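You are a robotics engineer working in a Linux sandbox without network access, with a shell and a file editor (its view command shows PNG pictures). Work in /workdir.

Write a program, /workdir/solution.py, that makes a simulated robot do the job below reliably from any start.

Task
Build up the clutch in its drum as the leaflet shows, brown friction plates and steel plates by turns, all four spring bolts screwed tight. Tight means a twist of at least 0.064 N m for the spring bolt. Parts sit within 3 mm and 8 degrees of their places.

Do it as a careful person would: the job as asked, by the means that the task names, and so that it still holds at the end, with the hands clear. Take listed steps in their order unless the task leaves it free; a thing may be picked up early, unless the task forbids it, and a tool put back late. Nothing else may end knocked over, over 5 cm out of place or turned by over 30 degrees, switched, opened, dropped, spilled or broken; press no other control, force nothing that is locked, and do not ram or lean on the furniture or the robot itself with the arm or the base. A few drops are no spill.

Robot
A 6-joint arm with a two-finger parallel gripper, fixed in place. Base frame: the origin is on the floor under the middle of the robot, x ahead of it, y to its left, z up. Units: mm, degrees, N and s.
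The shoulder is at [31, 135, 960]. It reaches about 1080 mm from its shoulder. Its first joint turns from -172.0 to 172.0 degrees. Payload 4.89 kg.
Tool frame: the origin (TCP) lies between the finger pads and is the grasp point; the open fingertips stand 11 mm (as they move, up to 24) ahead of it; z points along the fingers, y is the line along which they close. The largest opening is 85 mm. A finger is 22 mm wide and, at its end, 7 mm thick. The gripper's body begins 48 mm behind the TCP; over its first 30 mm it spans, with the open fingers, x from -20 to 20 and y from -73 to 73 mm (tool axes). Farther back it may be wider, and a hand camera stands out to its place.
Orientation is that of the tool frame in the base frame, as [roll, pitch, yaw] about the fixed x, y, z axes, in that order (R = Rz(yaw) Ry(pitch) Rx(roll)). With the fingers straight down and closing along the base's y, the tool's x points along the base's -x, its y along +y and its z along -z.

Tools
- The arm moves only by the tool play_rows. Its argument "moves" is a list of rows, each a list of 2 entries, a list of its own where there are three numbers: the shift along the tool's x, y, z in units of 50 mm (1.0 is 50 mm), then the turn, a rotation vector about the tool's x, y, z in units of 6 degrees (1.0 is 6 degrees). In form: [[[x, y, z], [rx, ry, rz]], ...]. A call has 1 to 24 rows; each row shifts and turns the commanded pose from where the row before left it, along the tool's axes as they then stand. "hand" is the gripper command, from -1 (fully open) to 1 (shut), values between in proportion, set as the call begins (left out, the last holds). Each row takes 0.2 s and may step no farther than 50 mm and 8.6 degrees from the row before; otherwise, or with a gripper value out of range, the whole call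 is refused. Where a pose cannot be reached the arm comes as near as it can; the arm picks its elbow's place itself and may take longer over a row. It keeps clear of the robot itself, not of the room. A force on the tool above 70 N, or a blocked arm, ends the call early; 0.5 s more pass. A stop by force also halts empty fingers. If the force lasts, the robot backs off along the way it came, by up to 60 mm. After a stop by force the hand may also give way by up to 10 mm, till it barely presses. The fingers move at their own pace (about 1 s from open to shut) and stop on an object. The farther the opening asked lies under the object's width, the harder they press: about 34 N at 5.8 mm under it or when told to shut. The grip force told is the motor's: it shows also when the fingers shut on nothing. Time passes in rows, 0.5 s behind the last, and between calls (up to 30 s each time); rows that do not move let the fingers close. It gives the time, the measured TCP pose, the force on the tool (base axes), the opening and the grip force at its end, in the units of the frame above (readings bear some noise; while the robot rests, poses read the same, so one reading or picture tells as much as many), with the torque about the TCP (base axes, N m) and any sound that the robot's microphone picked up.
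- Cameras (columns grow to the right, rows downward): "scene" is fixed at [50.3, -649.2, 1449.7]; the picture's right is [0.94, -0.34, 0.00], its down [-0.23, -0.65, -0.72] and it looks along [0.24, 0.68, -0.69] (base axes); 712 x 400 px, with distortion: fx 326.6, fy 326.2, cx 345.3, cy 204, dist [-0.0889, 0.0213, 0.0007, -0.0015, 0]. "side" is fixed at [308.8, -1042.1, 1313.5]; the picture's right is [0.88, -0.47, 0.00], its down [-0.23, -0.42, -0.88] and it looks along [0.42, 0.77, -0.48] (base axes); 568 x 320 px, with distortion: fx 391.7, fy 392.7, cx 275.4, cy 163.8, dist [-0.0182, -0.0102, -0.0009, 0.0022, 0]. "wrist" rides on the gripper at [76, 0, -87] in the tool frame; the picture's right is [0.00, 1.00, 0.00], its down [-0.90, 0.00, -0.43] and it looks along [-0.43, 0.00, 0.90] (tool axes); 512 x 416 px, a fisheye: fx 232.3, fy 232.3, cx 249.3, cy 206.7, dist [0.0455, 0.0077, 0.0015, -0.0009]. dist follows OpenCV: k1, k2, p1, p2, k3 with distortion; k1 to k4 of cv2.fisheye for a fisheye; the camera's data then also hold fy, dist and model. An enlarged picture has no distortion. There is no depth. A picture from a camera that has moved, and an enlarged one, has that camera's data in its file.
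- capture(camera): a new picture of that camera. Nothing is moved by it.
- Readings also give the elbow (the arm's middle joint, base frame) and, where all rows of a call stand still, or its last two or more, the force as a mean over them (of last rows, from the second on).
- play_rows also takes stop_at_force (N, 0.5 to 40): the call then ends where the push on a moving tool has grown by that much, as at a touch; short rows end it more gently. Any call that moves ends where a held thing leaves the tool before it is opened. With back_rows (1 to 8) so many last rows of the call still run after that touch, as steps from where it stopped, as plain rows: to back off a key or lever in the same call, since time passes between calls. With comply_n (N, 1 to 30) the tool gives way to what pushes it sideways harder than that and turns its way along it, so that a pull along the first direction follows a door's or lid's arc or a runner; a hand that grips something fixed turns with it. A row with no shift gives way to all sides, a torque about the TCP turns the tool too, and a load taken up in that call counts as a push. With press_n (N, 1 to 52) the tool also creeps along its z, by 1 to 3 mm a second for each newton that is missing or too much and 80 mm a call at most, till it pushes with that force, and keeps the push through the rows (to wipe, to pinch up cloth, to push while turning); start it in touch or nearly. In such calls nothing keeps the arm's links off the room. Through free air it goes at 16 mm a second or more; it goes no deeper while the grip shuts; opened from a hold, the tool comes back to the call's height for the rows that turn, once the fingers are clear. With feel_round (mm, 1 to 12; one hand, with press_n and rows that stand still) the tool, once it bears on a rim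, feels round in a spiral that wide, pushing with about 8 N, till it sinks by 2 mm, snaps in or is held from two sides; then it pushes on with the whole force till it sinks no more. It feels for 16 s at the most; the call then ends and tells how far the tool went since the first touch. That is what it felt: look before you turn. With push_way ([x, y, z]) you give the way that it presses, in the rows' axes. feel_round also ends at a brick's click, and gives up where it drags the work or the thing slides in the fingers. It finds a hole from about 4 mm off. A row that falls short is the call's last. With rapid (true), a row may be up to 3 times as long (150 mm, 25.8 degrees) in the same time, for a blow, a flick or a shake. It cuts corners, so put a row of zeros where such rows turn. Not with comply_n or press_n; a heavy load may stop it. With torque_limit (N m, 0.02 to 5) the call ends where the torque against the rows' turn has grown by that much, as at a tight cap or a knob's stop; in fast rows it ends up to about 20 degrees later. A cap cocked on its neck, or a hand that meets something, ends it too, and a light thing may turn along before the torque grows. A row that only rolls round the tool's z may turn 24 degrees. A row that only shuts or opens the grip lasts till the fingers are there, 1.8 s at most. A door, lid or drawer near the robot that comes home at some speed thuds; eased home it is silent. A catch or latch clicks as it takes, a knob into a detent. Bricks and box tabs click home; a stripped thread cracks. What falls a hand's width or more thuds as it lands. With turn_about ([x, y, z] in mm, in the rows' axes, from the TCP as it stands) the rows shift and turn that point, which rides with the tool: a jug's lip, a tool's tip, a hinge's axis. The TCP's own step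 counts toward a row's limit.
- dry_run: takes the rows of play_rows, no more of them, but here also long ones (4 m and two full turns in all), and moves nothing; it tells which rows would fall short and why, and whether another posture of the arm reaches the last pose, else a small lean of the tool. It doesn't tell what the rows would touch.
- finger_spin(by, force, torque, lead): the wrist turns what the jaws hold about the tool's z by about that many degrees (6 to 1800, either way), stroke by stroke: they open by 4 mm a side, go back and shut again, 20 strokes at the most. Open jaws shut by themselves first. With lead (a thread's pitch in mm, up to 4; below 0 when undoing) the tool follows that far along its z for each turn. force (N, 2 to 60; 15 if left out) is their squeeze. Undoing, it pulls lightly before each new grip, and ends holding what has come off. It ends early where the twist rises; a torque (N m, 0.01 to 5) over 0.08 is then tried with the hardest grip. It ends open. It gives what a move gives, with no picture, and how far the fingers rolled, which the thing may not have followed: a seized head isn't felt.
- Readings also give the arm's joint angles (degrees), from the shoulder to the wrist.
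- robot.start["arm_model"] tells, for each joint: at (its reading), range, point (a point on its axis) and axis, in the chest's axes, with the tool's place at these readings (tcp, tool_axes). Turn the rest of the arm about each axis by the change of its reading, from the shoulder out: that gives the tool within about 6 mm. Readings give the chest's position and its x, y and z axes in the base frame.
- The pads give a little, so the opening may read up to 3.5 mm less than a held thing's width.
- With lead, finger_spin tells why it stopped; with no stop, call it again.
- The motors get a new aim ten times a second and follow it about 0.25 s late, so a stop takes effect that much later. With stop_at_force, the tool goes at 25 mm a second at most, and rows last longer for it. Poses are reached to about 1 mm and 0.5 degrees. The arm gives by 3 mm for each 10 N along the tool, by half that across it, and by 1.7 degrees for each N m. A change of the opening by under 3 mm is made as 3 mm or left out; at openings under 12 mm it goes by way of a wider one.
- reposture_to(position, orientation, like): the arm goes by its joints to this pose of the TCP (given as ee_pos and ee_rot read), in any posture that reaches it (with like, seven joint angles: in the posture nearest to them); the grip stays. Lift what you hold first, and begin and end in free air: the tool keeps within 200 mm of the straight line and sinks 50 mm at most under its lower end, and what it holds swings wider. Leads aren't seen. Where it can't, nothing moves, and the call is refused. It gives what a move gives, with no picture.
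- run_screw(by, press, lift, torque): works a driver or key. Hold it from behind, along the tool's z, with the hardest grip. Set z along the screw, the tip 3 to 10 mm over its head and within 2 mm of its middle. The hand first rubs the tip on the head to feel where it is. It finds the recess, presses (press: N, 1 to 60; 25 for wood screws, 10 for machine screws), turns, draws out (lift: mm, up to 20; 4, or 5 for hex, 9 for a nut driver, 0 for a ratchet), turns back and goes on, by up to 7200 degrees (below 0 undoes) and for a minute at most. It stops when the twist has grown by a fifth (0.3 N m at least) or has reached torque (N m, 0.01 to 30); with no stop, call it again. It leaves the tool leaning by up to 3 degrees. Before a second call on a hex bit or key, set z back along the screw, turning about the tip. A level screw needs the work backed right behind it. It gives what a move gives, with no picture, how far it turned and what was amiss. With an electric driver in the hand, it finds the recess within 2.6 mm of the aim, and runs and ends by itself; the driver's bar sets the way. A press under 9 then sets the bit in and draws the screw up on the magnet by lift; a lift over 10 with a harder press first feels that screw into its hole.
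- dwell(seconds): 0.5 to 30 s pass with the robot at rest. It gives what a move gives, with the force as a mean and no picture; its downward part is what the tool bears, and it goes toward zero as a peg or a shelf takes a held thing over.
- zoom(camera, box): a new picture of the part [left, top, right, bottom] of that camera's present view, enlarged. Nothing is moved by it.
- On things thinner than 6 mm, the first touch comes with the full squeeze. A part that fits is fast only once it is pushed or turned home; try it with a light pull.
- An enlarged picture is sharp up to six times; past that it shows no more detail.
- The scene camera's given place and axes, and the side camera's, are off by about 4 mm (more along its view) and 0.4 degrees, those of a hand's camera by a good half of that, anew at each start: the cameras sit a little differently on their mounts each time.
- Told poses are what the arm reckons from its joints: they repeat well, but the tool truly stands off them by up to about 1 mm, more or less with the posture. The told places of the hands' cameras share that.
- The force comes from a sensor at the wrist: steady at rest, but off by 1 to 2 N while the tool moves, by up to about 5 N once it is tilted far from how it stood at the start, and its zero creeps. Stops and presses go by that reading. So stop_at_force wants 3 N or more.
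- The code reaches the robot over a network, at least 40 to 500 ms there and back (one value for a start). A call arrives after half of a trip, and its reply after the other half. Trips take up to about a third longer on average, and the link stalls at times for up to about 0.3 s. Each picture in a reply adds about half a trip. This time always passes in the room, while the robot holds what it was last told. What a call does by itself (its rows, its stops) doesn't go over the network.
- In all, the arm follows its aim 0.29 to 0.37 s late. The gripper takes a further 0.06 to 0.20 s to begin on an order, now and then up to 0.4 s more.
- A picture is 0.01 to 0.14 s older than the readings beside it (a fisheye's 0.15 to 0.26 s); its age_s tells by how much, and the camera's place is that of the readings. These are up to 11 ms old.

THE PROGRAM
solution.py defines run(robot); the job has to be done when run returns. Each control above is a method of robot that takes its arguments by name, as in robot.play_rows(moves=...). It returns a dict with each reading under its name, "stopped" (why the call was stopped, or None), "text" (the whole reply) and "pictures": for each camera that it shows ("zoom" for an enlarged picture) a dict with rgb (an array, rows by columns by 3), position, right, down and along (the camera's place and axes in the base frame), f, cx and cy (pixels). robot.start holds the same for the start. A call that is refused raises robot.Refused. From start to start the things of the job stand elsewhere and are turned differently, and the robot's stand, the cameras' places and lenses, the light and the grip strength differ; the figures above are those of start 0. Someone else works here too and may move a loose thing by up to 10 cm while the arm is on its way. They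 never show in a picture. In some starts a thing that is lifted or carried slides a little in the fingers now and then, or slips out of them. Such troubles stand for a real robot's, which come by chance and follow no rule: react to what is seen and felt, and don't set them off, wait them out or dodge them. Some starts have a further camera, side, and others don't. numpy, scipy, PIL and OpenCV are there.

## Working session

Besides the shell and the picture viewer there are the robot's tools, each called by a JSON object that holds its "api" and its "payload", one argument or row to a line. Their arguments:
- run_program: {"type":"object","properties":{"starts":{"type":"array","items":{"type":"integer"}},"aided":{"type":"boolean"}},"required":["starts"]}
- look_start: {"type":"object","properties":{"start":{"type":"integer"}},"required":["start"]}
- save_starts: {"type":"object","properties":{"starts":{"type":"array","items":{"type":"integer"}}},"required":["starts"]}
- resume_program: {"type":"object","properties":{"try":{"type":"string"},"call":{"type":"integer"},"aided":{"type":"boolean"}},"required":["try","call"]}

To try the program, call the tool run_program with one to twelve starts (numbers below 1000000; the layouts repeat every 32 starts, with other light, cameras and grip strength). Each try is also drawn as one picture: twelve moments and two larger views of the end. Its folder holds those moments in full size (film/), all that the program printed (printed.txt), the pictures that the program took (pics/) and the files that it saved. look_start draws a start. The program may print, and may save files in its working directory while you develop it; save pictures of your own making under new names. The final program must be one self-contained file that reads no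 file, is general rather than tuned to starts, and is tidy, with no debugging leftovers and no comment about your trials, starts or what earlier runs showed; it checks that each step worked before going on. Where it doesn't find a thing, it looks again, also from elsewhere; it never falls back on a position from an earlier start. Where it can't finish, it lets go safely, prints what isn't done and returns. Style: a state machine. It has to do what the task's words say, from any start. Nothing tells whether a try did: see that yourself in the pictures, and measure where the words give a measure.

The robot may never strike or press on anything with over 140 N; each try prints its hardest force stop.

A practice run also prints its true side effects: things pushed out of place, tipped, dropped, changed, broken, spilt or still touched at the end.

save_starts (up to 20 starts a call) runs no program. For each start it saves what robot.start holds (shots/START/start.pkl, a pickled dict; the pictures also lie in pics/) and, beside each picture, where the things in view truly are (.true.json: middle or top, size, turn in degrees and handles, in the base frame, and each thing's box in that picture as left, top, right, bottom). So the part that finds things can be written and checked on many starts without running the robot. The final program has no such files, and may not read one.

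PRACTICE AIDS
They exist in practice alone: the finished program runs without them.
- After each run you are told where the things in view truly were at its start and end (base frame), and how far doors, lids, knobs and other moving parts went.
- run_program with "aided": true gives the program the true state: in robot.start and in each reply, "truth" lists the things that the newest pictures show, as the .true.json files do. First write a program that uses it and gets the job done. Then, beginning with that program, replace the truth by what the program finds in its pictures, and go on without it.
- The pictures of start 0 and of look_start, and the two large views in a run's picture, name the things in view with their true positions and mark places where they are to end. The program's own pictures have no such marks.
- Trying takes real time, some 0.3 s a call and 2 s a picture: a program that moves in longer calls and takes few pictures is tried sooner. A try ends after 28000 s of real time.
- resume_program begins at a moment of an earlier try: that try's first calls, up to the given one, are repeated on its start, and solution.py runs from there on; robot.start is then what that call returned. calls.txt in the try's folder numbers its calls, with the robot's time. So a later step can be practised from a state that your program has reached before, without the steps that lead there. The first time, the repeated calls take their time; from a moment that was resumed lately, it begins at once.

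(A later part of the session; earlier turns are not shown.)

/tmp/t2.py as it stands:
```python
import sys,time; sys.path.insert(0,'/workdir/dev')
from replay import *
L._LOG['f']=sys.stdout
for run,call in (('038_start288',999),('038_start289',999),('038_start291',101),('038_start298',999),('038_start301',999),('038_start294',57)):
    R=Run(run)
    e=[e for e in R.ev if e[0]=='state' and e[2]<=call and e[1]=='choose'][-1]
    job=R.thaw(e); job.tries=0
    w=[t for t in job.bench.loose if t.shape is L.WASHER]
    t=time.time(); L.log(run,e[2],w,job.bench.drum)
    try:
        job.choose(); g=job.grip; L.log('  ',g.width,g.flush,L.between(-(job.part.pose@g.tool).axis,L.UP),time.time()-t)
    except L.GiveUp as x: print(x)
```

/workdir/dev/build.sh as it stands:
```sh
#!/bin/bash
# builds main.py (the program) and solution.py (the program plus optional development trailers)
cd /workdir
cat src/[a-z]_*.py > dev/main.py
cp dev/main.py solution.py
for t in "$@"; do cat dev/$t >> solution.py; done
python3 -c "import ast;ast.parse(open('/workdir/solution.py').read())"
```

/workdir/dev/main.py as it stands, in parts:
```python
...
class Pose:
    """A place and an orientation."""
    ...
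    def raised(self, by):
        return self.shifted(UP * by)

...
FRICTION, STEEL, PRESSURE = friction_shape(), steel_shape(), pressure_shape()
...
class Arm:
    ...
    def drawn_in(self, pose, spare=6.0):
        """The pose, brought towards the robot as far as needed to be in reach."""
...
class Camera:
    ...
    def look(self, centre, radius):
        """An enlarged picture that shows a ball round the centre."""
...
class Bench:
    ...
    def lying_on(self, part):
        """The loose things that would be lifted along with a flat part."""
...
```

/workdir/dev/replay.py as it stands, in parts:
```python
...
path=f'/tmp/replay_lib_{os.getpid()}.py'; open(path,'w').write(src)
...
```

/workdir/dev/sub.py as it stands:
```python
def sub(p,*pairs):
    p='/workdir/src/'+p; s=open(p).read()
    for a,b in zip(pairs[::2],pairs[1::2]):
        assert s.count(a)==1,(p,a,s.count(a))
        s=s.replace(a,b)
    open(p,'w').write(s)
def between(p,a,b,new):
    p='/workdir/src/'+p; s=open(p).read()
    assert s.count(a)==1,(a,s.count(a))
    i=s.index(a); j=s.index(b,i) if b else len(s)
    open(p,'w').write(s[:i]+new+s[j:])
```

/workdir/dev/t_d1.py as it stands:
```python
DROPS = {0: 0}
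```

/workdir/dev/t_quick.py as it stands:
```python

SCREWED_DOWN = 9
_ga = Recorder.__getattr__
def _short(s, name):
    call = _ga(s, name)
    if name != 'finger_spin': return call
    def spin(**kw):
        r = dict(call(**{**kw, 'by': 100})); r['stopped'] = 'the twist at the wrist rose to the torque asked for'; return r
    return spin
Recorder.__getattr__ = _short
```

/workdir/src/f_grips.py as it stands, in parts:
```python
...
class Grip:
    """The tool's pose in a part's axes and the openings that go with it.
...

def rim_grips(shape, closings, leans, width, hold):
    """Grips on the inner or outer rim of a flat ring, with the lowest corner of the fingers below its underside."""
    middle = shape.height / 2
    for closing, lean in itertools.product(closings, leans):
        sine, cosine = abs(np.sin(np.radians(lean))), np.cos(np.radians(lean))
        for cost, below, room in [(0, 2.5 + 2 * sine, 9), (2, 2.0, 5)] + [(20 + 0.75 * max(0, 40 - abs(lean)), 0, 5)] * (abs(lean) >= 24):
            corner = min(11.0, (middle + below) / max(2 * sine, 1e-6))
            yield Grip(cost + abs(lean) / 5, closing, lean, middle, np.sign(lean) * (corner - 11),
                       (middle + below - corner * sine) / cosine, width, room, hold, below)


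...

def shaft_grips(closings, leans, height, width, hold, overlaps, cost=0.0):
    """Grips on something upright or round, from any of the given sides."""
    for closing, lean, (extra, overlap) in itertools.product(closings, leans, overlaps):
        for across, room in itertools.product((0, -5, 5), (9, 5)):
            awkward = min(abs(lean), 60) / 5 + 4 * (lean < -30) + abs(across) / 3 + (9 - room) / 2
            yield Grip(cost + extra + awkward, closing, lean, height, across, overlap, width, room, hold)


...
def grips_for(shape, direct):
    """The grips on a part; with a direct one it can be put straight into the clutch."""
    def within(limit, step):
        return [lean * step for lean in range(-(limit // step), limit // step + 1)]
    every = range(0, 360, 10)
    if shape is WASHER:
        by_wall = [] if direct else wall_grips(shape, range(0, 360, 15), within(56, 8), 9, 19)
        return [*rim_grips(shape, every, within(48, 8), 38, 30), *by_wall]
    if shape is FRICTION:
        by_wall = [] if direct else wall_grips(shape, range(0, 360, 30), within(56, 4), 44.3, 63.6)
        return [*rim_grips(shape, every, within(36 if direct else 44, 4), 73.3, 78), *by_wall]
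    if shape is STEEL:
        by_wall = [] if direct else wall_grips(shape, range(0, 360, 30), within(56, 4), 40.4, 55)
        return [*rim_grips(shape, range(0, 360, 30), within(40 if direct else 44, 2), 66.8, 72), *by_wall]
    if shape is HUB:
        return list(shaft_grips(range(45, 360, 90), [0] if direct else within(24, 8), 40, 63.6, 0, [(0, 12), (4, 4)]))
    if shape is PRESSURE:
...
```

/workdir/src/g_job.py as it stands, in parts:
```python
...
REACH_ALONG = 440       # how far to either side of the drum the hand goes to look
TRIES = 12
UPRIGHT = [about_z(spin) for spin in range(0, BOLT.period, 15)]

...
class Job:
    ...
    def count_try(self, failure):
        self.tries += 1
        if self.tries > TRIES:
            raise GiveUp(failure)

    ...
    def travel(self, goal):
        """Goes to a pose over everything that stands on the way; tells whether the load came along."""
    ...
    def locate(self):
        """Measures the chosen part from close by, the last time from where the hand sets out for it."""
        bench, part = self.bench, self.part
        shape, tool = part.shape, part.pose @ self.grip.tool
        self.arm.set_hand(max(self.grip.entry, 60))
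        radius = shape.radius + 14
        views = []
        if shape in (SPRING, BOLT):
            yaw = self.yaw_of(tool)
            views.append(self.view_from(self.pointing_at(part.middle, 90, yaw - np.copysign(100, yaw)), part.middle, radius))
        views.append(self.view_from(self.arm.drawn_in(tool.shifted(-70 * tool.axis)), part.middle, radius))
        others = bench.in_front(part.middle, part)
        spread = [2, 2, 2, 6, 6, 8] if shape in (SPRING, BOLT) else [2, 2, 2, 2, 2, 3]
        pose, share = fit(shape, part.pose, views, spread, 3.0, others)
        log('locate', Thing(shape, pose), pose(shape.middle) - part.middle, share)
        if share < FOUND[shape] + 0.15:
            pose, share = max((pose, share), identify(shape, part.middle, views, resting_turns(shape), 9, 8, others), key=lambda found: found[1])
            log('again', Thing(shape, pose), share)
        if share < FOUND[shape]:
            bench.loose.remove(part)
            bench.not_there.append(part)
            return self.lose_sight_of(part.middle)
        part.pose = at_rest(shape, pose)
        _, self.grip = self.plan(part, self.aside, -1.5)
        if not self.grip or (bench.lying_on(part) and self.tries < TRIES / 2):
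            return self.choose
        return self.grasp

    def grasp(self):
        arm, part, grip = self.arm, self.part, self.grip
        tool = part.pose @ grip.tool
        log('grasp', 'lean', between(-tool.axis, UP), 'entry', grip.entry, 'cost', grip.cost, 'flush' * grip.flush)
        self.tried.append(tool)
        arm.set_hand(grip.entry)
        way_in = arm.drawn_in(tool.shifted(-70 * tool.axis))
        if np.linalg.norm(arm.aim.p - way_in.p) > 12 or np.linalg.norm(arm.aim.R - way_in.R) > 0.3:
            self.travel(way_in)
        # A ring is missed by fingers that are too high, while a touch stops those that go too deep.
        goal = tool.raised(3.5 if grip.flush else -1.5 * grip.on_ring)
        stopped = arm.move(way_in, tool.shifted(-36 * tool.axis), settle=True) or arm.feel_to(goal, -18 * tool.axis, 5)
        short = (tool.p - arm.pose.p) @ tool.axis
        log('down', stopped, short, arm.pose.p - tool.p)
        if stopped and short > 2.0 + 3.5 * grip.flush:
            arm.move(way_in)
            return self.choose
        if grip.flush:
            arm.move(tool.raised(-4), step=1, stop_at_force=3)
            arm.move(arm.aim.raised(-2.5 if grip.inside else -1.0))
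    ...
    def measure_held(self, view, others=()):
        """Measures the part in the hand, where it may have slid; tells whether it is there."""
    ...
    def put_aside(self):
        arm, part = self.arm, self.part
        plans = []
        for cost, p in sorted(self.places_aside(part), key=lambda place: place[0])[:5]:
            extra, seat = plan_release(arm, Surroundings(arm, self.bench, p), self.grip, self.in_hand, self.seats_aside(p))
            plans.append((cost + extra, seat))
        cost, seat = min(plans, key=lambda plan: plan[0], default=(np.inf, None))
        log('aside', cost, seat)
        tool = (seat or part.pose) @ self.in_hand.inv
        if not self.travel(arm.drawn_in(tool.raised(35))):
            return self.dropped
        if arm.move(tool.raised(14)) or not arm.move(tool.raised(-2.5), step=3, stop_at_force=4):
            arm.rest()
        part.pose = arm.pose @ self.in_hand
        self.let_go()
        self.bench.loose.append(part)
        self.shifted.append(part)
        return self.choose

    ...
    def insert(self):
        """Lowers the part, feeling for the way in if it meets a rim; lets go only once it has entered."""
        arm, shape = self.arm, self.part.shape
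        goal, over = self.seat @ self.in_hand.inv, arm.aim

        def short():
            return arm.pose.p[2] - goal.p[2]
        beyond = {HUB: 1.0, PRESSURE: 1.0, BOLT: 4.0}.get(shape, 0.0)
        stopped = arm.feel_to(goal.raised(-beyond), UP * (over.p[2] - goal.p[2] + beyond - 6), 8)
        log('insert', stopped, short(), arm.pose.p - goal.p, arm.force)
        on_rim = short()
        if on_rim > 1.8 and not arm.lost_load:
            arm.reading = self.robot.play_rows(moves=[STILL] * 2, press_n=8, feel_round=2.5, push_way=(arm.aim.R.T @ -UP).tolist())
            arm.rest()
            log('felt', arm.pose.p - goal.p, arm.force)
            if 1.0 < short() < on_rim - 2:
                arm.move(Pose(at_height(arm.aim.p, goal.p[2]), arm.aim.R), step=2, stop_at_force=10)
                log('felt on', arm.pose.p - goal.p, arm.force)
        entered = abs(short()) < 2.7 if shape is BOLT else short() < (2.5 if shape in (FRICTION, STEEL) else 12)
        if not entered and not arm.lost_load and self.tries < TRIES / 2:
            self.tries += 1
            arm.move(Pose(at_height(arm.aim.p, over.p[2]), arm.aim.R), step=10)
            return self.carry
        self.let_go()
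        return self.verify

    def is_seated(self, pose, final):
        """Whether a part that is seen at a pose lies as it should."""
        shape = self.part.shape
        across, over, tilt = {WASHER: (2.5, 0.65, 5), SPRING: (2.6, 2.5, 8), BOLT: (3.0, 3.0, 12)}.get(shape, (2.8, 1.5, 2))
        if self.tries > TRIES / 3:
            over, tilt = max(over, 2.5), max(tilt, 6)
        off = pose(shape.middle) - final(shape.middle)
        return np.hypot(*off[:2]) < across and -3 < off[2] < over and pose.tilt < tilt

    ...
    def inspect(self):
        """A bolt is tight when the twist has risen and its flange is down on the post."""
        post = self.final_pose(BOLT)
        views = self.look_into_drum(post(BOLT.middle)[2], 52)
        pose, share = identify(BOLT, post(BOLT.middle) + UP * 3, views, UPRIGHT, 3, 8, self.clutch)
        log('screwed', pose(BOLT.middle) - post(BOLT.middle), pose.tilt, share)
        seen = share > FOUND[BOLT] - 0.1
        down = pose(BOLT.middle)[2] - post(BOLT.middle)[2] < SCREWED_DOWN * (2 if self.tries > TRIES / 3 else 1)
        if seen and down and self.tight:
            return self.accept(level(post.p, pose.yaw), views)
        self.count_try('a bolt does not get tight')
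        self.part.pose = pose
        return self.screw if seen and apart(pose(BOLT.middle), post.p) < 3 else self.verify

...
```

```bash
cd /workdir; d=$(ls -d runs/042*); grep -v STOPPED $d/log.txt | cut -d' ' -f3- | sort -k2,2 -k3,3n -k4,4n -k5,5n -s | cut -c1-150
```

```text
cpu 24.26
aside 24.41 P[834.7 156.4 750.2][0.0 0.0 71.4]
gripped 35.30 24.60
gripped 37.50 41.90
gripped 37.50 41.90
locate <washer [709.0 -185.9 758.3] y0 t0.2> [0.1 -0.4 -0.3] 1.00
locate <washer [709.3 -185.1 758.6] y0 t0.9> [-0.2 0.2 -0.3] 1.00
locate <washer [708.0 -184.4 757.9] y0 t0.3> [-1.1 1.2 -0.1] 1.00
down False -1.36 [-0.9 -0.1 -1.4]
down False -1.29 [-0.7 -1.1 -1.3]
down False -1.09 [0.1 -0.4 -1.1]
aside inf None
aside inf None
EXP inner 24 8 1.00 c3 z-0.7 touch -1.3 -1.3 f1.4 (8.70, 0.00) (True, 0.81, 0, 8.40)
EXP inner 24 8 1.00 c3 z-0.4 touch -1.4 -1.4 f2.5 (7.60, 0.10) (True, 0.74, 1, 7.60)
EXP inner 24 8 2.50 c3 z-0.6 touch -1.3 -1.3 f3.1 (7.60, 0.10) (True, 0.75, 0, 7.60)
EXP inner 24 8 2.50 c3 z-0.7 touch -1.3 -1.3 f4.1 (7.60, 0.10) (True, 0.00, 0, 8.10)
EXP inner 24 12 1.00 c3 z-0.7 touch -1.5 -1.5 f2.0 (12.30, 0.10) (True, 0.00, 0, 11.50)
EXP inner 24 12 1.00 c3 z-0.7 touch -1.2 -1.2 f2.6 (12.30, 0.00) (True, 0.46, 19, 12.00)
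EXP inner 24 12 2.50 c3 z-0.6 touch -1.4 -1.4 f3.2 (12.90, 0.10) (True, 0.50, 18, 12.00)
EXP inner 24 12 2.50 c3 z-0.8 touch -1.4 -1.4 f4.2 (12.90, 0.00) (True, 0.60, 18, 12.00)
EXP inner 32 8 1.00 c5 z-0.8 touch -1.3 -1.3 f1.9 (7.60, 0.10) (True, 0.68, 1, 7.60)
EXP inner 32 8 1.00 c5 z-0.7 touch -1.3 -1.3 f3.2 (7.60, 0.20) (True, 0.74, 1, 7.60)
EXP inner 32 8 2.50 c5 z-0.6 touch -1.4 -1.4 f3.0 (7.60, 0.00) (True, 0.69, 2, 7.60)
EXP inner 32 8 2.50 c5 z-0.9 touch -1.3 -1.3 f3.8 (7.60, 0.20) (True, 0.67, 1, 7.60)
EXP inner 32 12 1.00 c5 z-0.7 touch -1.3 -1.3 f1.8 (12.90, 0.00) (True, 0.57, 1, 12.30)
EXP inner 32 12 1.00 c5 z-0.7 touch -1.2 -1.2 f2.3 (12.90, 0.10) (True, 0.61, 1, 12.30)
EXP inner 32 12 2.50 c5 z-0.8 touch -1.3 -1.3 f3.5 (12.90, 0.00) (True, 0.08, 1, 12.00)
EXP inner 32 12 2.50 c5 z-0.5 touch -1.4 -1.4 f4.1 (12.30, 0.00) (True, 0.57, 21, 12.00)
grasp lean 0.00 entry 47 cost 0.00 
grasp lean 0.00 entry 47 cost 0.00 
grasp lean 0.00 entry 47 cost 0.00 
EXP outer 0 30 1.00 c0 z-0.8 touch -1.8 -1.8 f5.1 (29.70, 3.00) False
EXP outer 0 30 1.00 c13 z-0.5 touch -1.8 -1.8 f1.7 (30.50, 0.70) False
EXP outer 0 30 2.50 c0 z-0.8 touch -1.5 -1.6 f3.9 (28.00, 2.60) False
EXP outer 0 30 2.50 c22 z-0.9 touch -1.5 -1.5 f8.0 (28.30, 2.60) False
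EXP outer 0 35 1.00 c0 z-0.8 touch -1.6 -1.6 f2.8 (35.30, 0.10) False
EXP outer 0 35 1.00 c20 z-0.6 touch -1.5 -1.5 f2.7 (35.30, 1.70) False
EXP outer 0 35 2.50 c0 z-0.6 touch -1.5 -1.6 f4.1 (33.30, 1.70) False
EXP outer 0 35 2.50 c21 z-0.3 touch -1.6 -1.8 f4.5 (35.30, 1.00) False
EXP outer 16 30 1.00 c1 z-0.6 touch -1.8 -1.9 f2.2 (35.30, 21.80) (True, 1.00, 0, 35.30)
EXP outer 16 30 1.00 c3 z-0.4 touch -1.5 -1.6 f3.6 (35.30, 20.80) (True, 0.97, 1, 35.30)
EXP outer 16 30 2.50 c1 z-0.9 touch -1.5 -1.6 f4.1 (35.30, 23.70) (True, 1.00, 0, 35.30)
EXP outer 16 30 2.50 c1 z-0.7 touch -1.4 -1.7 f5.7 (28.00, 0.40) False
EXP outer 16 35 1.00 c1 z-1.0 touch -1.7 -1.8 f1.9 (35.30, 0.00) False
EXP outer 16 35 1.00 c1 z-0.7 touch -1.6 -1.6 f2.6 (35.60, 1.90) False
EXP outer 16 35 2.50 c1 z-0.6 touch -1.7 -1.8 f6.1 (35.30, 10.40) (False, 0.06, 6, 35.60)
EXP outer 16 35 2.50 c1 z-0.7 touch -1.7 -1.8 f3.6 (36.10, 1.10) False
EXP outer 24 30 1.00 c5 z-0.8 touch -1.4 -1.5 f3.2 (26.90, 1.00) False
EXP outer 24 30 1.00 c3 z-0.7 touch -1.5 -1.5 f2.4 (35.30, 21.50) (False, 0.98, 10, 26.90)
EXP outer 24 30 2.50 c5 z-0.5 touch -1.6 -1.6 f5.4 (29.10, 2.20) False
EXP outer 24 30 2.50 c3 z-0.7 touch -1.7 -1.8 f3.8 (35.30, 20.60) (False, 0.98, 10, 27.70)
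EXP outer 24 35 1.00 c5 z-0.6 touch -1.6 -1.7 f3.1 (36.40, 3.80) (True, 0.33, 17, 34.70)
EXP outer 24 35 1.00 c3 z-0.6 touch -1.6 -1.6 f2.2 (35.30, 1.10) False
EXP outer 24 35 2.50 c5 z-0.6 touch -1.4 -1.5 f7.0 (36.10, 9.60) (True, 0.53, 21, 35.60)
EXP outer 24 35 2.50 c3 z-0.7 touch -1.7 -1.8 f3.7 (35.30, 0.90) False
EXP outer 32 30 1.00 c5 z-0.7 touch -1.7 -1.7 f2.3 (35.30, 20.90) (True, 0.98, 2, 35.30)
EXP outer 32 30 1.00 c5 z-0.7 touch -1.6 -1.6 f1.7 (28.80, 0.10) False
EXP outer 32 30 2.50 c6 z-0.4 touch -1.6 -1.7 f7.6 (35.60, 24.40) (False, 1.00, 11, 28.30)
EXP outer 32 30 2.50 c5 z-0.6 touch -1.6 -1.7 f3.3 (35.30, 19.90) (True, 0.98, 1, 35.30)
EXP outer 32 35 1.00 c5 z-0.6 touch -1.7 -1.8 f1.4 (35.60, 1.00) False
EXP outer 32 35 1.00 c5 z-0.6 touch -1.6 -1.6 f1.9 (35.30, 1.70) False
EXP outer 32 35 2.50 c5 z-0.5 touch -1.7 -1.7 f3.8 (35.60, 0.30) False
EXP outer 32 35 2.50 c5 z-0.7 touch -1.8 -1.8 f4.3 (35.30, 9.90) (True, 1.00, 2, 35.30)
EXP wall 16 0 1.00 c2 z-0.7 touch -1.1 -1.2 f1.9 (0.00, 33.10) False
EXP wall 16 0 1.00 c1 z-0.8 touch -0.9 -0.9 f2.1 (0.00, 33.20) False
EXP wall 16 0 2.50 c2 z-0.5 touch -1.0 -1.0 f2.9 (0.00, 32.90) False
EXP wall 16 0 2.50 c1 z-0.4 touch -1.2 -1.2 f6.3 (8.40, 43.20) (True, 0.92, 4, 8.40)
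EXP wall 16 7 1.00 c2 z-0.7 touch -1.2 -1.2 f1.7 (8.40, 12.10) (True, 0.95, 2, 8.40)
EXP wall 16 7 1.00 c1 z-0.8 touch -1.0 -1.0 f2.6 (8.40, 30.90) (True, 0.92, 4, 8.40)
EXP wall 16 7 2.50 c1 z-0.4 touch -1.2 -1.2 f3.2 (6.70, 0.00) False
EXP wall 16 7 2.50 c1 z-0.5 touch -1.0 -1.2 f4.0 (8.40, 13.80) (True, 0.95, 4, 8.40)
EXP wall 24 0 1.00 c3 z-0.7 touch -1.1 -1.1 f1.8 (7.60, 41.90) (False, 0.53, 6, 0.00)
EXP wall 24 0 1.00 c3 z-0.8 touch -1.2 -1.2 f2.6 (8.40, 42.50) (True, 0.96, 3, 8.40)
EXP wall 24 0 2.50 c3 z-0.5 touch -1.0 -1.1 f3.3 (8.10, 42.90) (True, 0.96, 3, 8.10)
EXP wall 24 0 2.50 c3 z-1.0 touch -1.1 -1.2 f6.2 (8.40, 9.80) (True, 0.96, 0, 8.40)
EXP wall 24 7 1.00 c3 z-0.6 touch -1.0 -1.1 f1.7 (8.40, 28.00) (True, 1.00, 1, 8.40)
EXP wall 24 7 1.00 c3 z-0.8 touch -1.2 -1.3 f2.5 (8.40, 6.90) (True, 0.96, 1, 8.40)
EXP wall 24 7 2.50 c3 z-0.6 touch -1.1 -1.1 f3.6 (8.40, 32.90) (True, 0.96, 2, 8.40)
EXP wall 24 7 2.50 c3 z-0.6 touch -1.0 -1.1 f5.7 (8.40, 29.30) (True, 1.00, 1, 8.40)
EXP wall 32 0 1.00 c5 z-0.6 touch -0.9 -1.0 f1.4 (0.00, 33.00) False
EXP wall 32 0 1.00 c5 z-0.8 touch -1.1 -1.1 f2.6 (0.00, 32.90) False
EXP wall 32 0 2.50 c5 z-0.6 touch -1.1 -1.0 f4.6 (0.00, 32.90) False
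EXP wall 32 0 2.50 c5 z-0.6 touch -1.2 -1.2 f3.1 (8.40, 42.60) (False, 1.00, 20, 0.00)
EXP wall 32 7 1.00 c5 z-0.8 touch -1.1 -1.1 f1.5 (8.40, 31.10) (True, 0.95, 2, 8.40)
EXP wall 32 7 1.00 c6 z-0.7 touch -0.8 -0.9 f4.0 (8.40, 26.90) (False, 0.63, 25, 7.30)
EXP wall 32 7 2.50 c5 z-0.9 touch -0.9 -0.9 f2.6 (8.40, 33.10) (True, 0.95, 2, 8.40)
EXP wall 32 7 2.50 c5 z-0.8 touch -1.2 -1.2 f4.6 (8.40, 27.90) (True, 0.95, 1, 8.40)
```

```bash
cd /workdir; python3 - <<'E'
import sys; sys.path.insert(0,'dev')
from sub import *
between('f_grips.py', "def rim_grips(", "def shaft_grips(", '''def rim_grips(shape, closings, leans, width, hold, flush_from=24):
    """Grips on the inner or outer rim of a flat ring, with the lowest corner of the fingers below its underside.

    From a lean of `flush_from` on, the corners also take it flush.
    """
    middle, depth = shape.height / 2, 2.0 if hold > width else 3.0
    for closing, lean in itertools.product(closings, leans):
        sine, cosine = abs(np.sin(np.radians(lean))), np.cos(np.radians(lean))
        for cost, below, room in [(0, depth + 0.5 + 2 * sine, 9), (2, depth, 5)] + [(20, 0, 5)] * (abs(lean) >= flush_from):
            corner = min(11.0, (middle + below) / max(2 * sine, 1e-6))
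            yield Grip(cost + abs(lean) / 5, closing, lean, middle, np.sign(lean) * (corner - 11),
                       (middle + below - corner * sine) / cosine, width, room, hold, below)


def wall_grips(shape, closings, leans, inner, outer, hold=0):
    """Grips across the wall of a flat ring, with one finger inside it and one outside."""
    for side in (-1, 1):
        for grip in rim_grips(shape, closings, leans, outer - inner, hold):
            grip.cost += 10
            grip.tool = grip.tool @ Pose((0, side * (inner + outer) / 2, 0))
            yield grip


''')
between('f_grips.py', "        by_wall = [] if direct else wall_grips(shape, range(0, 360, 15)", "    if shape is FRICTION:", '''        if direct:
            return list(rim_grips(shape, every, within(48, 8), 38, 30, flush_from=np.inf))
        by_hole = [grip for grip in rim_grips(shape, every, within(32, 8), 3.5, 8) if grip.flush]
        return by_hole + list(wall_grips(shape, range(0, 360, 15), [lean for lean in within(48, 8) if abs(lean) > 8], 9, 19, 7))
''')
sub('g_job.py',
"""        # A ring is missed by fingers that are too high, while a touch stops those that go too deep.
        goal = tool.raised(3.5 if grip.flush else -1.5 * grip.on_ring)
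""",
"""        # Inside a ring the fingers' sloping backs limit the depth, so they are sent a little too deep.
        goal = tool.raised(3.5 if grip.flush else -1.5 * grip.inside)
""",
"TRIES = 12\n", "SEVERAL, MANY, MOST = 4, 6, 24      # tries at one step\n",
"if self.tries > TRIES:", "if self.tries > MOST:",
"""        shape, tool = part.shape, part.pose @ self.grip.tool
""", """        shape, tool, covered = part.shape, part.pose @ self.grip.tool, bench.lying_on(part)
""",
"(bench.lying_on(part) and self.tries < TRIES / 2)", "(bench.lying_on(part) and not covered)",
"not arm.lost_load and self.tries < TRIES / 2", "not arm.lost_load and self.tries < MANY",
"        if self.tries > TRIES / 3:", "        if self.tries > SEVERAL:",
"(2 if self.tries > TRIES / 3 else 1)", "(2 if self.tries > SEVERAL else 1)",
"""        if not self.travel(arm.drawn_in(tool.raised(35))):
            return self.dropped
""", """        if not self.travel(arm.drawn_in(tool.raised(35))):
            return self.dropped
        if self.grip.inside and not self.measure_held(self.camera.look((arm.pose @ self.in_hand).p, part.shape.radius + 14)):
            return self.dropped
""")
E
grep -n TRIES src/*; python3 /tmp/t2.py; echo 'DROPS = {0: 3, 1: 2}' > dev/t_d1.py; dev/build.sh t_dev.py t_quick.py t_drop.py t_d1.py
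```

```text
 038_start288 53 (<washer [728.8 -223.1 748.9] y0 t0.8>) <drum [820.9 -215.5 780.6] y0 t0.0>
 choose <washer [728.8 -223.1 748.9] y0 t0.8> True 52.80
    10 True 24.63 21.57
 038_start289 246 (<washer [737.6 -238.5 750.7] y0 t0.0>) <drum [818.7 -214.8 780.2] y0 t0.0>
 choose <washer [737.6 -238.5 750.7] y0 t0.0> True 83.21
    10 True 48.00 39.00
 038_start291 101 (<washer [767.6 -44.5 743.2] y-0 t1.4>) <drum [868.8 -64.8 780.5] y-0 t0.0>
 choose <washer [767.6 -44.5 743.2] y-0 t1.4> True 28.58
    3.50 True 23.44 14.63
 038_start298 63 (<washer [891.8 -171.5 780.9] y-0 t0.0>) <drum [919.3 -164.2 780.8] y0 t0.0>
 choose <washer [891.8 -171.5 780.9] y-0 t0.0> True 28.71
    3.50 True 24.00 11.40
 038_start301 62 (<washer [884.0 -121.4 780.3] y-0 t1.4>) <drum [920.9 -115.7 780.5] y-0 t0.0>
 choose <washer [884.0 -121.4 780.3] y-0 t1.4> True 48.66
    3.50 True 31.95 13.01
 038_start294 57 (<washer [663.6 -194.4 743.3] y-0 t2.1>) <drum [770.2 -214.2 780.5] y0 t0.0>
 choose <washer [663.6 -194.4 743.3] y-0 t2.1> True 27.69
    3.50 True 23.29 14.36
```

```bash
cd /workdir; echo 'DROPS = {0: 2, 1: 1, 9: 1, 10: 1, 13: 1, 14: 1, 17: 1}' > dev/t_d1.py; dev/build.sh t_dev.py t_quick.py t_drop.py t_d1.py
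```

```text
(no output)
```

{"api": "run_program", "payload": {
  "starts": [320,321,323,325,328,330,333,335],
  "aided": true
}}

```text
start 320: the program ran to its end; ended at 192 s after 75 calls; force stops 0; side effects: none; picture: runs/043_start320/film.png
truly, at the start (base frame, mm): bronze thrust washer middle [610.0, -236.0, 758.0], turned -90.0 degrees; clutch hub middle [626.0, -127.0, 765.0], turned -94.0 degrees; brown friction plate middle [692.0, 204.0, 759.0], turned -98.0 degrees; steel plate middle [826.0, -452.0, 758.0], turned -85.0 degrees; brown friction plate middle [669.0, 56.0, 759.0], turned -88.0 degrees; steel plate middle [821.0, -602.0, 758.0], turned -71.0 degrees; brown friction plate middle [850.0, 180.0, 759.0], turned -78.0 degrees; steel plate middle [661.0, -597.0, 758.0], turned -57.0 degrees; brown friction plate middle [828.0, 32.0, 759.0], turned -68.0 degrees; pressure plate middle [792.0, -446.0, 769.0], turned 18.0 degrees; blue clutch spring middle [719.0, -252.0, 760.0], turned 173.0 degrees; blue clutch spring middle [759.0, -274.0, 759.0], turned 72.0 degrees; blue clutch spring middle [813.0, -329.0, 751.0], turned 178.0 degrees; blue clutch spring middle [655.0, -326.0, 760.0], turned -90.0 degrees; spring bolt middle [655.0, -236.0, 765.0], turned -90.0 degrees; spring bolt middle [655.0, -281.0, 765.0], turned -90.0 degrees
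truly, at the end (base frame, mm): bronze thrust washer middle [720.0, -219.0, 748.0], turned -37.0 degrees; clutch hub middle [626.0, -127.0, 765.0], turned -94.0 degrees; brown friction plate middle [692.0, 204.0, 759.0], turned -98.0 degrees; steel plate middle [826.0, -452.0, 758.0], turned -85.0 degrees; brown friction plate middle [669.0, 56.0, 759.0], turned -88.0 degrees; steel plate middle [821.0, -602.0, 758.0], turned -71.0 degrees; brown friction plate middle [850.0, 180.0, 759.0], turned -78.0 degrees; steel plate middle [661.0, -597.0, 758.0], turned -57.0 degrees; brown friction plate middle [828.0, 32.0, 759.0], turned -68.0 degrees; pressure plate middle [792.0, -446.0, 769.0], turned 18.0 degrees; blue clutch spring middle [719.0, -252.0, 760.0], turned 173.0 degrees; blue clutch spring middle [759.0, -274.0, 759.0], turned 72.0 degrees; blue clutch spring middle [813.0, -329.0, 751.0], turned 178.0 degrees; blue clutch spring middle [655.0, -326.0, 760.0], turned -90.0 degrees; spring bolt middle [655.0, -236.0, 765.0], turned -90.0 degrees; spring bolt middle [655.0, -281.0, 765.0], turned -90.0 degrees
Not finished: there is no room to grip the washer. Still to be fitted: washer, hub, friction plate, steel plate, friction plate, steel plate, friction plate, steel plate, friction plate, pressure plate, spring, spring, spring, spring, bolt, bolt, bolt, bolt.

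start 321: the program ran to its end; ended at 1425 s after 256 calls; force stops 0; side effects: none; picture: runs/043_start321/film.png
truly, at the start (base frame, mm): bronze thrust washer middle [610.0, -236.0, 758.0], turned -90.0 degrees; clutch hub middle [602.0, -144.0, 765.0], turned 179.0 degrees; brown friction plate middle [674.0, 188.0, 759.0], turned -79.0 degrees; steel plate middle [822.0, -456.0, 758.0], turned -66.0 degrees; brown friction plate middle [703.0, 41.0, 759.0], turned -69.0 degrees; steel plate middle [866.0, -599.0, 758.0], turned -52.0 degrees; brown friction plate middle [831.0, 219.0, 759.0], turned -59.0 degrees; steel plate middle [714.0, -646.0, 758.0], turned -38.0 degrees; brown friction plate middle [860.0, 72.0, 759.0], turned -49.0 degrees; pressure plate middle [687.0, -502.0, 767.0], turned 6.0 degrees; blue clutch spring middle [777.0, -134.0, 759.0], turned 126.0 degrees; blue clutch spring middle [731.0, -279.0, 755.0], turned 88.0 degrees; blue clutch spring middle [754.0, -318.0, 751.0], turned 46.0 degrees; blue clutch spring middle [655.0, -326.0, 760.0], turned -90.0 degrees; spring bolt middle [689.0, -205.0, 752.0], turned -180.0 degrees; spring bolt middle [655.0, -281.0, 765.0], turned -90.0 degrees
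truly, at the end (base frame, mm): bronze thrust washer middle [820.0, -216.0, 781.0], turned 174.0 degrees; clutch hub middle [656.0, -90.0, 775.0], turned -128.0 degrees; brown friction plate middle [674.0, 188.0, 759.0], turned -79.0 degrees; steel plate middle [822.0, -456.0, 758.0], turned -66.0 degrees; brown friction plate middle [703.0, 41.0, 759.0], turned -69.0 degrees; steel plate middle [866.0, -599.0, 758.0], turned -52.0 degrees; brown friction plate middle [831.0, 219.0, 759.0], turned -59.0 degrees; steel plate middle [714.0, -646.0, 758.0], turned -38.0 degrees; brown friction plate middle [860.0, 72.0, 759.0], turned -49.0 degrees; pressure plate middle [687.0, -502.0, 767.0], turned 6.0 degrees; blue clutch spring middle [777.0, -134.0, 759.0], turned 126.0 degrees; blue clutch spring middle [731.0, -279.0, 755.0], turned 88.0 degrees; blue clutch spring middle [754.0, -318.0, 751.0], turned 46.0 degrees; blue clutch spring middle [655.0, -326.0, 760.0], turned -90.0 degrees; spring bolt middle [675.0, -184.0, 750.0], turned -128.0 degrees; spring bolt middle [655.0, -281.0, 765.0], turned -90.0 degrees
Not finished: no hub was found. Still to be fitted: hub, friction plate, steel plate, friction plate, steel plate, friction plate, steel plate, friction plate, pressure plate, spring, spring, spring, spring, bolt, bolt, bolt, bolt.

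start 323: the program ran to its end; ended at 1269 s after 618 calls; force stops 0; side effects: none; picture: runs/043_start323/film.png
truly, at the start (base frame, mm): bronze thrust washer middle [656.0, -89.0, 758.0], turned -89.0 degrees; clutch hub middle [700.0, 13.0, 765.0], turned -90.0 degrees; brown friction plate middle [743.0, 357.0, 759.0], turned -93.0 degrees; steel plate middle [861.0, -306.0, 758.0], turned -76.0 degrees; brown friction plate middle [735.0, 207.0, 759.0], turned -83.0 degrees; steel plate middle [879.0, -455.0, 758.0], turned -62.0 degrees; brown friction plate middle [903.0, 349.0, 759.0], turned -73.0 degrees; steel plate middle [720.0, -474.0, 758.0], turned -48.0 degrees; brown friction plate middle [895.0, 199.0, 759.0], turned -63.0 degrees; pressure plate middle [790.0, -333.0, 767.0], turned -154.0 degrees; blue clutch spring middle [769.0, -4.0, 749.0], turned 87.0 degrees; blue clutch spring middle [747.0, -132.0, 760.0], turned -89.0 degrees; blue clutch spring middle [866.0, -182.0, 751.0], turned 119.0 degrees; blue clutch spring middle [661.0, -156.0, 760.0], turned -54.0 degrees; spring bolt middle [728.0, -73.0, 761.0], turned -169.0 degrees; spring bolt middle [702.0, -133.0, 765.0], turned -89.0 degrees
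truly, at the end (base frame, mm): bronze thrust washer middle [870.0, -65.0, 781.0], turned -35.0 degrees; clutch hub middle [870.0, -65.0, 807.0], turned -90.0 degrees; brown friction plate middle [870.0, -65.0, 799.0], turned -90.0 degrees; steel plate middle [870.0, -65.0, 801.0], turned -89.0 degrees; brown friction plate middle [870.0, -65.0, 804.0], turned -90.0 degrees; steel plate middle [870.0, -65.0, 790.0], turned -60.0 degrees; brown friction plate middle [870.0, -65.0, 788.0], turned -90.0 degrees; steel plate middle [870.0, -65.0, 796.0], turned -60.0 degrees; brown friction plate middle [870.0, -65.0, 793.0], turned -90.0 degrees; pressure plate middle [788.0, -225.0, 751.0], turned 111.0 degrees; blue clutch spring middle [773.0, -31.0, 749.0], turned 123.0 degrees; blue clutch spring middle [747.0, -132.0, 760.0], turned -89.0 degrees; blue clutch spring middle [866.0, -182.0, 751.0], turned 119.0 degrees; blue clutch spring middle [661.0, -156.0, 760.0], turned -54.0 degrees; spring bolt middle [728.0, -73.0, 761.0], turned -169.0 degrees; spring bolt middle [702.0, -133.0, 765.0], turned -89.0 degrees
Not finished: the pressure plate could not be fitted. Still to be fitted: pressure plate, spring, spring, spring, spring, bolt, bolt, bolt, bolt.

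start 325: the program ran to its end; ended at 2966 s after 1055 calls; force stops 1, the hardest at 80 N; side effects: none; picture: runs/043_start325/film.png
truly, at the start (base frame, mm): bronze thrust washer middle [710.0, -186.0, 758.0], turned -90.0 degrees; clutch hub middle [752.0, -82.0, 765.0], turned -93.0 degrees; brown friction plate middle [764.0, 239.0, 759.0], turned -95.0 degrees; steel plate middle [968.0, -469.0, 758.0], turned -102.0 degrees; brown friction plate middle [750.0, 89.0, 759.0], turned -85.0 degrees; steel plate middle [918.0, -610.0, 758.0], turned -88.0 degrees; brown friction plate middle [923.0, 224.0, 759.0], turned -75.0 degrees; steel plate middle [767.0, -557.0, 758.0], turned -74.0 degrees; brown friction plate middle [910.0, 75.0, 759.0], turned -65.0 degrees; pressure plate middle [779.0, -507.0, 769.0], turned -12.0 degrees; blue clutch spring middle [800.0, -186.0, 760.0], turned -90.0 degrees; blue clutch spring middle [831.0, -240.0, 760.0], turned 128.0 degrees; blue clutch spring middle [861.0, -294.0, 751.0], turned -71.0 degrees; blue clutch spring middle [755.0, -276.0, 760.0], turned -90.0 degrees; spring bolt middle [755.0, -186.0, 765.0], turned -90.0 degrees; spring bolt middle [755.0, -231.0, 765.0], turned -90.0 degrees
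truly, at the end (base frame, mm): bronze thrust washer middle [920.0, -165.0, 781.0], turned 179.0 degrees; clutch hub middle [920.0, -165.0, 807.0], turned -90.0 degrees; brown friction plate middle [920.0, -165.0, 793.0], turned -120.0 degrees; steel plate middle [920.0, -165.0, 790.0], turned -90.0 degrees; brown friction plate middle [920.0, -165.0, 804.0], turned -90.0 degrees; steel plate middle [920.0, -165.0, 796.0], turned -150.0 degrees; brown friction plate middle [920.0, -165.0, 788.0], turned -90.0 degrees; steel plate middle [920.0, -165.0, 801.0], turned -60.0 degrees; brown friction plate middle [920.0, -166.0, 799.0], turned -90.0 degrees; pressure plate middle [919.0, -165.0, 816.0], turned 0.0 degrees; blue clutch spring middle [938.0, -184.0, 821.0], turned 8.0 degrees; blue clutch spring middle [902.0, -183.0, 821.0], turned -52.0 degrees; blue clutch spring middle [938.0, -147.0, 821.0], turned -13.0 degrees; blue clutch spring middle [902.0, -147.0, 821.0], turned -138.0 degrees; spring bolt middle [902.0, -184.0, 838.0], turned -52.0 degrees; spring bolt middle [938.0, -147.0, 839.0], turned 151.0 degrees
Not finished: the bolt could not be fitted. Still to be fitted: bolt.

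start 328: the program ran to its end; ended at 3002 s after 1070 calls; force stops 0; side effects: none; picture: runs/043_start328/film.png
truly, at the start (base frame, mm): bronze thrust washer middle [660.0, -236.0, 758.0], turned -90.0 degrees; clutch hub middle [690.0, -130.0, 765.0], turned -95.0 degrees; brown friction plate middle [781.0, 222.0, 759.0], turned -101.0 degrees; steel plate middle [922.0, -497.0, 758.0], turned -97.0 degrees; brown friction plate middle [752.0, 75.0, 759.0], turned -91.0 degrees; steel plate middle [885.0, -642.0, 758.0], turned -83.0 degrees; brown friction plate middle [938.0, 192.0, 759.0], turned -81.0 degrees; steel plate middle [730.0, -603.0, 758.0], turned -69.0 degrees; brown friction plate middle [909.0, 44.0, 759.0], turned -71.0 degrees; pressure plate middle [729.0, -503.0, 769.0], turned 114.0 degrees; blue clutch spring middle [788.0, -186.0, 759.0], turned 54.0 degrees; blue clutch spring middle [801.0, -280.0, 759.0], turned -174.0 degrees; blue clutch spring middle [794.0, -336.0, 749.0], turned -90.0 degrees; blue clutch spring middle [705.0, -326.0, 760.0], turned -90.0 degrees; spring bolt middle [705.0, -236.0, 765.0], turned -90.0 degrees; spring bolt middle [705.0, -281.0, 765.0], turned -90.0 degrees
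truly, at the end (base frame, mm): bronze thrust washer middle [871.0, -215.0, 781.0], turned -65.0 degrees; clutch hub middle [870.0, -215.0, 807.0], turned -90.0 degrees; brown friction plate middle [870.0, -215.0, 804.0], turned -120.0 degrees; steel plate middle [870.0, -215.0, 790.0], turned -90.0 degrees; brown friction plate middle [870.0, -215.0, 799.0], turned -120.0 degrees; steel plate middle [870.0, -215.0, 796.0], turned 30.0 degrees; brown friction plate middle [870.0, -215.0, 788.0], turned -90.0 degrees; steel plate middle [870.0, -215.0, 801.0], turned -60.0 degrees; brown friction plate middle [870.0, -215.0, 793.0], turned -90.0 degrees; pressure plate middle [869.0, -216.0, 816.0], turned 0.0 degrees; blue clutch spring middle [828.0, -211.0, 819.0], turned -84.0 degrees; blue clutch spring middle [888.0, -233.0, 821.0], turned 160.0 degrees; blue clutch spring middle [851.0, -234.0, 821.0], turned -27.0 degrees; blue clutch spring middle [852.0, -197.0, 821.0], turned 66.0 degrees; spring bolt middle [842.0, 133.0, 757.0], turned -107.0 degrees; spring bolt middle [704.0, -280.0, 765.0], turned -91.0 degrees
Not finished: there is no room to grip the spring. Still to be fitted: spring, bolt, bolt, bolt, bolt.

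start 330: the program ran to its end; ended at 1952 s after 751 calls; force stops 0; side effects: none; picture: runs/043_start330/film.png
truly, at the start (base frame, mm): bronze thrust washer middle [710.0, -186.0, 758.0], turned -90.0 degrees; clutch hub middle [747.0, -86.0, 765.0], turned -89.0 degrees; brown friction plate middle [748.0, 221.0, 759.0], turned -84.0 degrees; steel plate middle [930.0, -385.0, 758.0], turned -83.0 degrees; brown friction plate middle [765.0, 72.0, 759.0], turned -74.0 degrees; steel plate middle [930.0, -535.0, 758.0], turned -69.0 degrees; brown friction plate middle [907.0, 238.0, 759.0], turned -64.0 degrees; steel plate middle [770.0, -535.0, 758.0], turned -55.0 degrees; brown friction plate middle [924.0, 89.0, 759.0], turned -54.0 degrees; pressure plate middle [823.0, -401.0, 768.0], turned -122.0 degrees; blue clutch spring middle [818.0, -122.0, 749.0], turned 90.0 degrees; blue clutch spring middle [800.0, -231.0, 760.0], turned -90.0 degrees; blue clutch spring middle [849.0, -278.0, 751.0], turned 45.0 degrees; blue clutch spring middle [779.0, -282.0, 760.0], turned 44.0 degrees; spring bolt middle [755.0, -186.0, 765.0], turned -90.0 degrees; spring bolt middle [755.0, -231.0, 765.0], turned -90.0 degrees
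truly, at the end (base frame, mm): bronze thrust washer middle [920.0, -165.0, 781.0], turned -133.0 degrees; clutch hub middle [920.0, -165.0, 807.0], turned -90.0 degrees; brown friction plate middle [920.0, -165.0, 799.0], turned -120.0 degrees; steel plate middle [920.0, -166.0, 801.0], turned -90.0 degrees; brown friction plate middle [920.0, -165.0, 804.0], turned -90.0 degrees; steel plate middle [920.0, -165.0, 796.0], turned -60.0 degrees; brown friction plate middle [920.0, -165.0, 788.0], turned -90.0 degrees; steel plate middle [920.0, -165.0, 790.0], turned -60.0 degrees; brown friction plate middle [920.0, -165.0, 793.0], turned -90.0 degrees; pressure plate middle [920.0, -165.0, 816.0], turned 0.0 degrees; blue clutch spring middle [938.0, -184.0, 821.0], turned -106.0 degrees; blue clutch spring middle [902.0, -147.0, 821.0], turned -82.0 degrees; blue clutch spring middle [901.0, -184.0, 821.0], turned 12.0 degrees; blue clutch spring middle [938.0, -147.0, 821.0], turned 94.0 degrees; spring bolt middle [901.0, -183.0, 839.0], turned 151.0 degrees; spring bolt middle [901.0, -147.0, 839.0], turned 152.0 degrees

start 333: the program ran to its end; ended at 1638 s after 702 calls; force stops 0; side effects: none; picture: runs/043_start333/film.png
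truly, at the start (base frame, mm): bronze thrust washer middle [710.0, -136.0, 758.0], turned -90.0 degrees; clutch hub middle [729.0, -34.0, 765.0], turned -96.0 degrees; brown friction plate middle [741.0, 277.0, 759.0], turned -87.0 degrees; steel plate middle [916.0, -349.0, 758.0], turned -73.0 degrees; brown friction plate middle [748.0, 127.0, 759.0], turned -77.0 degrees; steel plate middle [942.0, -497.0, 758.0], turned -59.0 degrees; brown friction plate middle [901.0, 284.0, 759.0], turned -67.0 degrees; steel plate middle [784.0, -524.0, 758.0], turned -45.0 degrees; brown friction plate middle [907.0, 134.0, 759.0], turned -57.0 degrees; pressure plate middle [898.0, -375.0, 769.0], turned 50.0 degrees; blue clutch spring middle [862.0, -50.0, 759.0], turned -47.0 degrees; blue clutch spring middle [797.0, -157.0, 760.0], turned -123.0 degrees; blue clutch spring middle [955.0, -221.0, 751.0], turned -117.0 degrees; blue clutch spring middle [755.0, -226.0, 760.0], turned -90.0 degrees; spring bolt middle [755.0, -136.0, 765.0], turned -90.0 degrees; spring bolt middle [755.0, -181.0, 765.0], turned -90.0 degrees
truly, at the end (base frame, mm): bronze thrust washer middle [920.0, -115.0, 781.0], turned -121.0 degrees; clutch hub middle [920.0, -115.0, 807.0], turned -90.0 degrees; brown friction plate middle [920.0, -115.0, 799.0], turned -120.0 degrees; steel plate middle [920.0, -116.0, 801.0], turned -90.0 degrees; brown friction plate middle [920.0, -115.0, 804.0], turned -90.0 degrees; steel plate middle [920.0, -115.0, 796.0], turned -60.0 degrees; brown friction plate middle [920.0, -115.0, 788.0], turned -90.0 degrees; steel plate middle [920.0, -115.0, 790.0], turned -60.0 degrees; brown friction plate middle [920.0, -115.0, 793.0], turned -90.0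 degrees; pressure plate middle [920.0, -116.0, 816.0], turned -90.0 degrees; blue clutch spring middle [938.0, -133.0, 821.0], turned 123.0 degrees; blue clutch spring middle [902.0, -133.0, 821.0], turned -10.0 degrees; blue clutch spring middle [901.0, -98.0, 821.0], turned -92.0 degrees; blue clutch spring middle [937.0, -97.0, 821.0], turned -23.0 degrees; spring bolt middle [938.0, -134.0, 839.0], turned 148.0 degrees; spring bolt middle [902.0, -97.0, 839.0], turned 148.0 degrees
Not finished: there is no room to grip the bolt. Still to be fitted: bolt.

start 335: the program ran to its end; ended at 1481 s after 647 calls; force stops 0; side effects: spring bolt on the floor; picture: runs/043_start335/film.png
truly, at the start (base frame, mm): bronze thrust washer middle [590.0, -259.0, 758.0], turned -82.0 degrees; clutch hub middle [660.0, -137.0, 765.0], turned -96.0 degrees; brown friction plate middle [681.0, 188.0, 759.0], turned -78.0 degrees; steel plate middle [842.0, -471.0, 758.0], turned -83.0 degrees; brown friction plate middle [711.0, 41.0, 759.0], turned -68.0 degrees; steel plate middle [840.0, -621.0, 758.0], turned -70.0 degrees; brown friction plate middle [838.0, 220.0, 759.0], turned -58.0 degrees; steel plate middle [680.0, -619.0, 758.0], turned -56.0 degrees; brown friction plate middle [868.0, 73.0, 759.0], turned -48.0 degrees; pressure plate middle [734.0, -478.0, 765.0], turned 10.0 degrees; blue clutch spring middle [679.0, -247.0, 760.0], turned -82.0 degrees; blue clutch spring middle [727.0, -296.0, 753.0], turned -78.0 degrees; blue clutch spring middle [872.0, -320.0, 751.0], turned -160.0 degrees; blue clutch spring middle [646.0, -342.0, 760.0], turned -82.0 degrees; spring bolt middle [634.0, -253.0, 765.0], turned -82.0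 degrees; spring bolt middle [640.0, -298.0, 765.0], turned -82.0 degrees
truly, at the end (base frame, mm): bronze thrust washer middle [820.0, -215.0, 781.0], turned 52.0 degrees; clutch hub middle [820.0, -215.0, 807.0], turned -91.0 degrees; brown friction plate middle [820.0, -215.0, 799.0], turned -120.0 degrees; steel plate middle [820.0, -215.0, 790.0], turned -91.0 degrees; brown friction plate middle [820.0, -215.0, 804.0], turned -90.0 degrees; steel plate middle [820.0, -215.0, 801.0], turned -61.0 degrees; brown friction plate middle [820.0, -215.0, 793.0], turned -90.0 degrees; steel plate middle [820.0, -215.0, 796.0], turned -60.0 degrees; brown friction plate middle [820.0, -215.0, 788.0], turned -60.0 degrees; pressure plate middle [819.0, -216.0, 816.0], turned 180.0 degrees; blue clutch spring middle [838.0, -197.0, 821.0], turned -14.0 degrees; blue clutch spring middle [801.0, -233.0, 821.0], turned 14.0 degrees; blue clutch spring middle [801.0, -197.0, 821.0], turned -152.0 degrees; blue clutch spring middle [838.0, -234.0, 821.0], turned 58.0 degrees; spring bolt middle [774.0, 132.0, 758.0], turned -169.0 degrees; spring bolt middle [839.0, -197.0, 839.0], turned -148.0 degrees
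Not finished: the way is blocked. Still to be fitted: bolt, bolt, bolt.
```

```bash
cd /workdir; for s in 323 335; do echo == $s; tac runs/043_start$s/log.txt | sed '/DROP/q' | tac | grep -vE "hub -" | awk '!/identify/ || $(NF-1)>0.45' | cut -c1-140 | head -24; done; tail -5 runs/043_start335/log.txt | cut -c1-200
```

```text
== 323
#367 t833 DROP pressure 22.07
#368 t835 dropped the held thing left the tool P[869.3 -66.5 878.6][126.7 127.2 -0.3]
#376 t848 identify [784.9 -227.6 766.9] <pressure [787.2 -225.7 768.3] y22 t0.5> 0.83 1
#376 t848 choose <pressure [787.2 -225.7 768.3] y22 t0.5> False 0.46
#379 t855 locate <pressure [787.3 -226.3 767.3] y21 t0.1> [0.2 -0.6 -0.9] 0.78
#379 t855 grasp lean 0.00 entry 29.80 cost 0.00 
#383 t863 down False -0.35 [0.2 -0.0 -0.3]
#384 t864 gripped 0.00 23.70
#386 t867 choose <pressure [787.3 -226.3 767.3] y21 t0.0> False 0.53
#389 t872 locate <pressure [787.2 -226.4 767.3] y20 t0.1> [-0.2 -0.2 -0.1] 0.78
#389 t872 grasp lean 0.00 entry 29.80 cost 0.00 
#393 t880 down False 0.21 [0.1 -0.3 0.2]
#394 t882 gripped 0.00 25.50
#396 t884 choose <pressure [787.2 -226.4 767.3] y20 t0.0> False 5.47
#399 t890 locate <pressure [787.6 -226.2 767.4] y20 t0.1> [0.4 0.3 0.1] 0.78
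#399 t890 grasp lean 0.00 entry 29.80 cost 0.00 
#403 t898 down False -0.12 [0.6 0.1 -0.1]
#404 t899 gripped 0.00 25.80
#406 t901 choose <pressure [787.6 -226.2 767.4] y20 t0.0> False 5.53
#409 t907 locate <pressure [787.3 -226.4 767.2] y21 t0.0> [-0.2 -0.2 -0.2] 0.78
#409 t907 grasp lean 0.00 entry 29.80 cost 0.00 
#413 t915 down False 0.05 [-0.3 0.4 0.0]
#414 t916 gripped 0.00 25.50
#416 t919 choose <pressure [787.3 -226.4 767.2] y21 t0.0> False 10.47
== 335
#567 t1319 DROP bolt 54.49
#568 t1321 dropped the held thing left the tool P[818.2 -216.8 889.9][31.3 176.8 -0.4]
#576 t1335 identify [714.6 -225.1 759.7] <bolt [712.8 -230.9 750.1] y93 t112.9> 0.76 2
#576 t1335 choose <bolt [641.0 -297.1 764.2] y34 t3.0> False 0.67
#581 t1347 locate <bolt [641.2 -296.8 764.2] y37 t1.8> [0.2 0.4 0.0] 0.86
#581 t1347 grasp lean 0.00 entry 21.00 cost 0.00 
#585 t1356 down False 0.02 [0.2 0.1 0.0]
#586 t1357 gripped 12.00 25.60
#587 t1358 carry 0.04 [839.5 -196.3 826.5]
#589 t1361 held bolt [-0.9 0.1 -0.5] [0.0 -0.0 2.0] 0.60
#589 t1361 place [-0.4 -0.5 0.0] 0.77
#591 t1365 insert False 0.17 [0.2 -0.5 0.2] [-2.8 1.4 7.0]
#598 t1376 verify bolt [-0.2 -0.2 0.3] 2.75 -58.43 0.79
#602 t1386 on head False [-0.3 0.1 -0.3]
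#603 t1394 spin TWIST 100.00 [-0.6 -0.7 -0.6]
#610 t1404 screwed [0.3 0.1 5.7] 2.50 0.76
#610 t1404 choose <bolt [596.1 -302.7 763.9] y37 t2.9> False 1.09
#615 t1414 locate <bolt [596.6 -302.5 764.9] y37 t2.4> [0.5 0.2 1.1] 0.84
#615 t1414 grasp lean 0.00 entry 21.00 cost 0.00 
#619 t1423 down False -0.15 [0.2 -0.3 -0.1]
#620 t1424 gripped 12.00 26.10
#621 t1425 STOPPED stopped in row 3: the held thing left the tool; the commanded pose is now the measured one
#621 t1425 dropped stopped in row 3: the held thing left the tool; the commanded pose is now the measured one P[596.6 -302.7 816.9][80.6 160
#622 t1426 SOUND thud, thud
#642 t1475 STOPPED stopped in row 19: the arm was blocked; the commanded pose is now the measured one
#644 t1477 STOPPED stopped in row 3: the arm was blocked; the commanded pose is now the measured one
#645 t1478 GiveUp: the way is blocked
#646 t1479 STOPPED stopped in row 2: the arm was blocked; the commanded pose is now the measured one
#647 t1481 cpu 333.55
```

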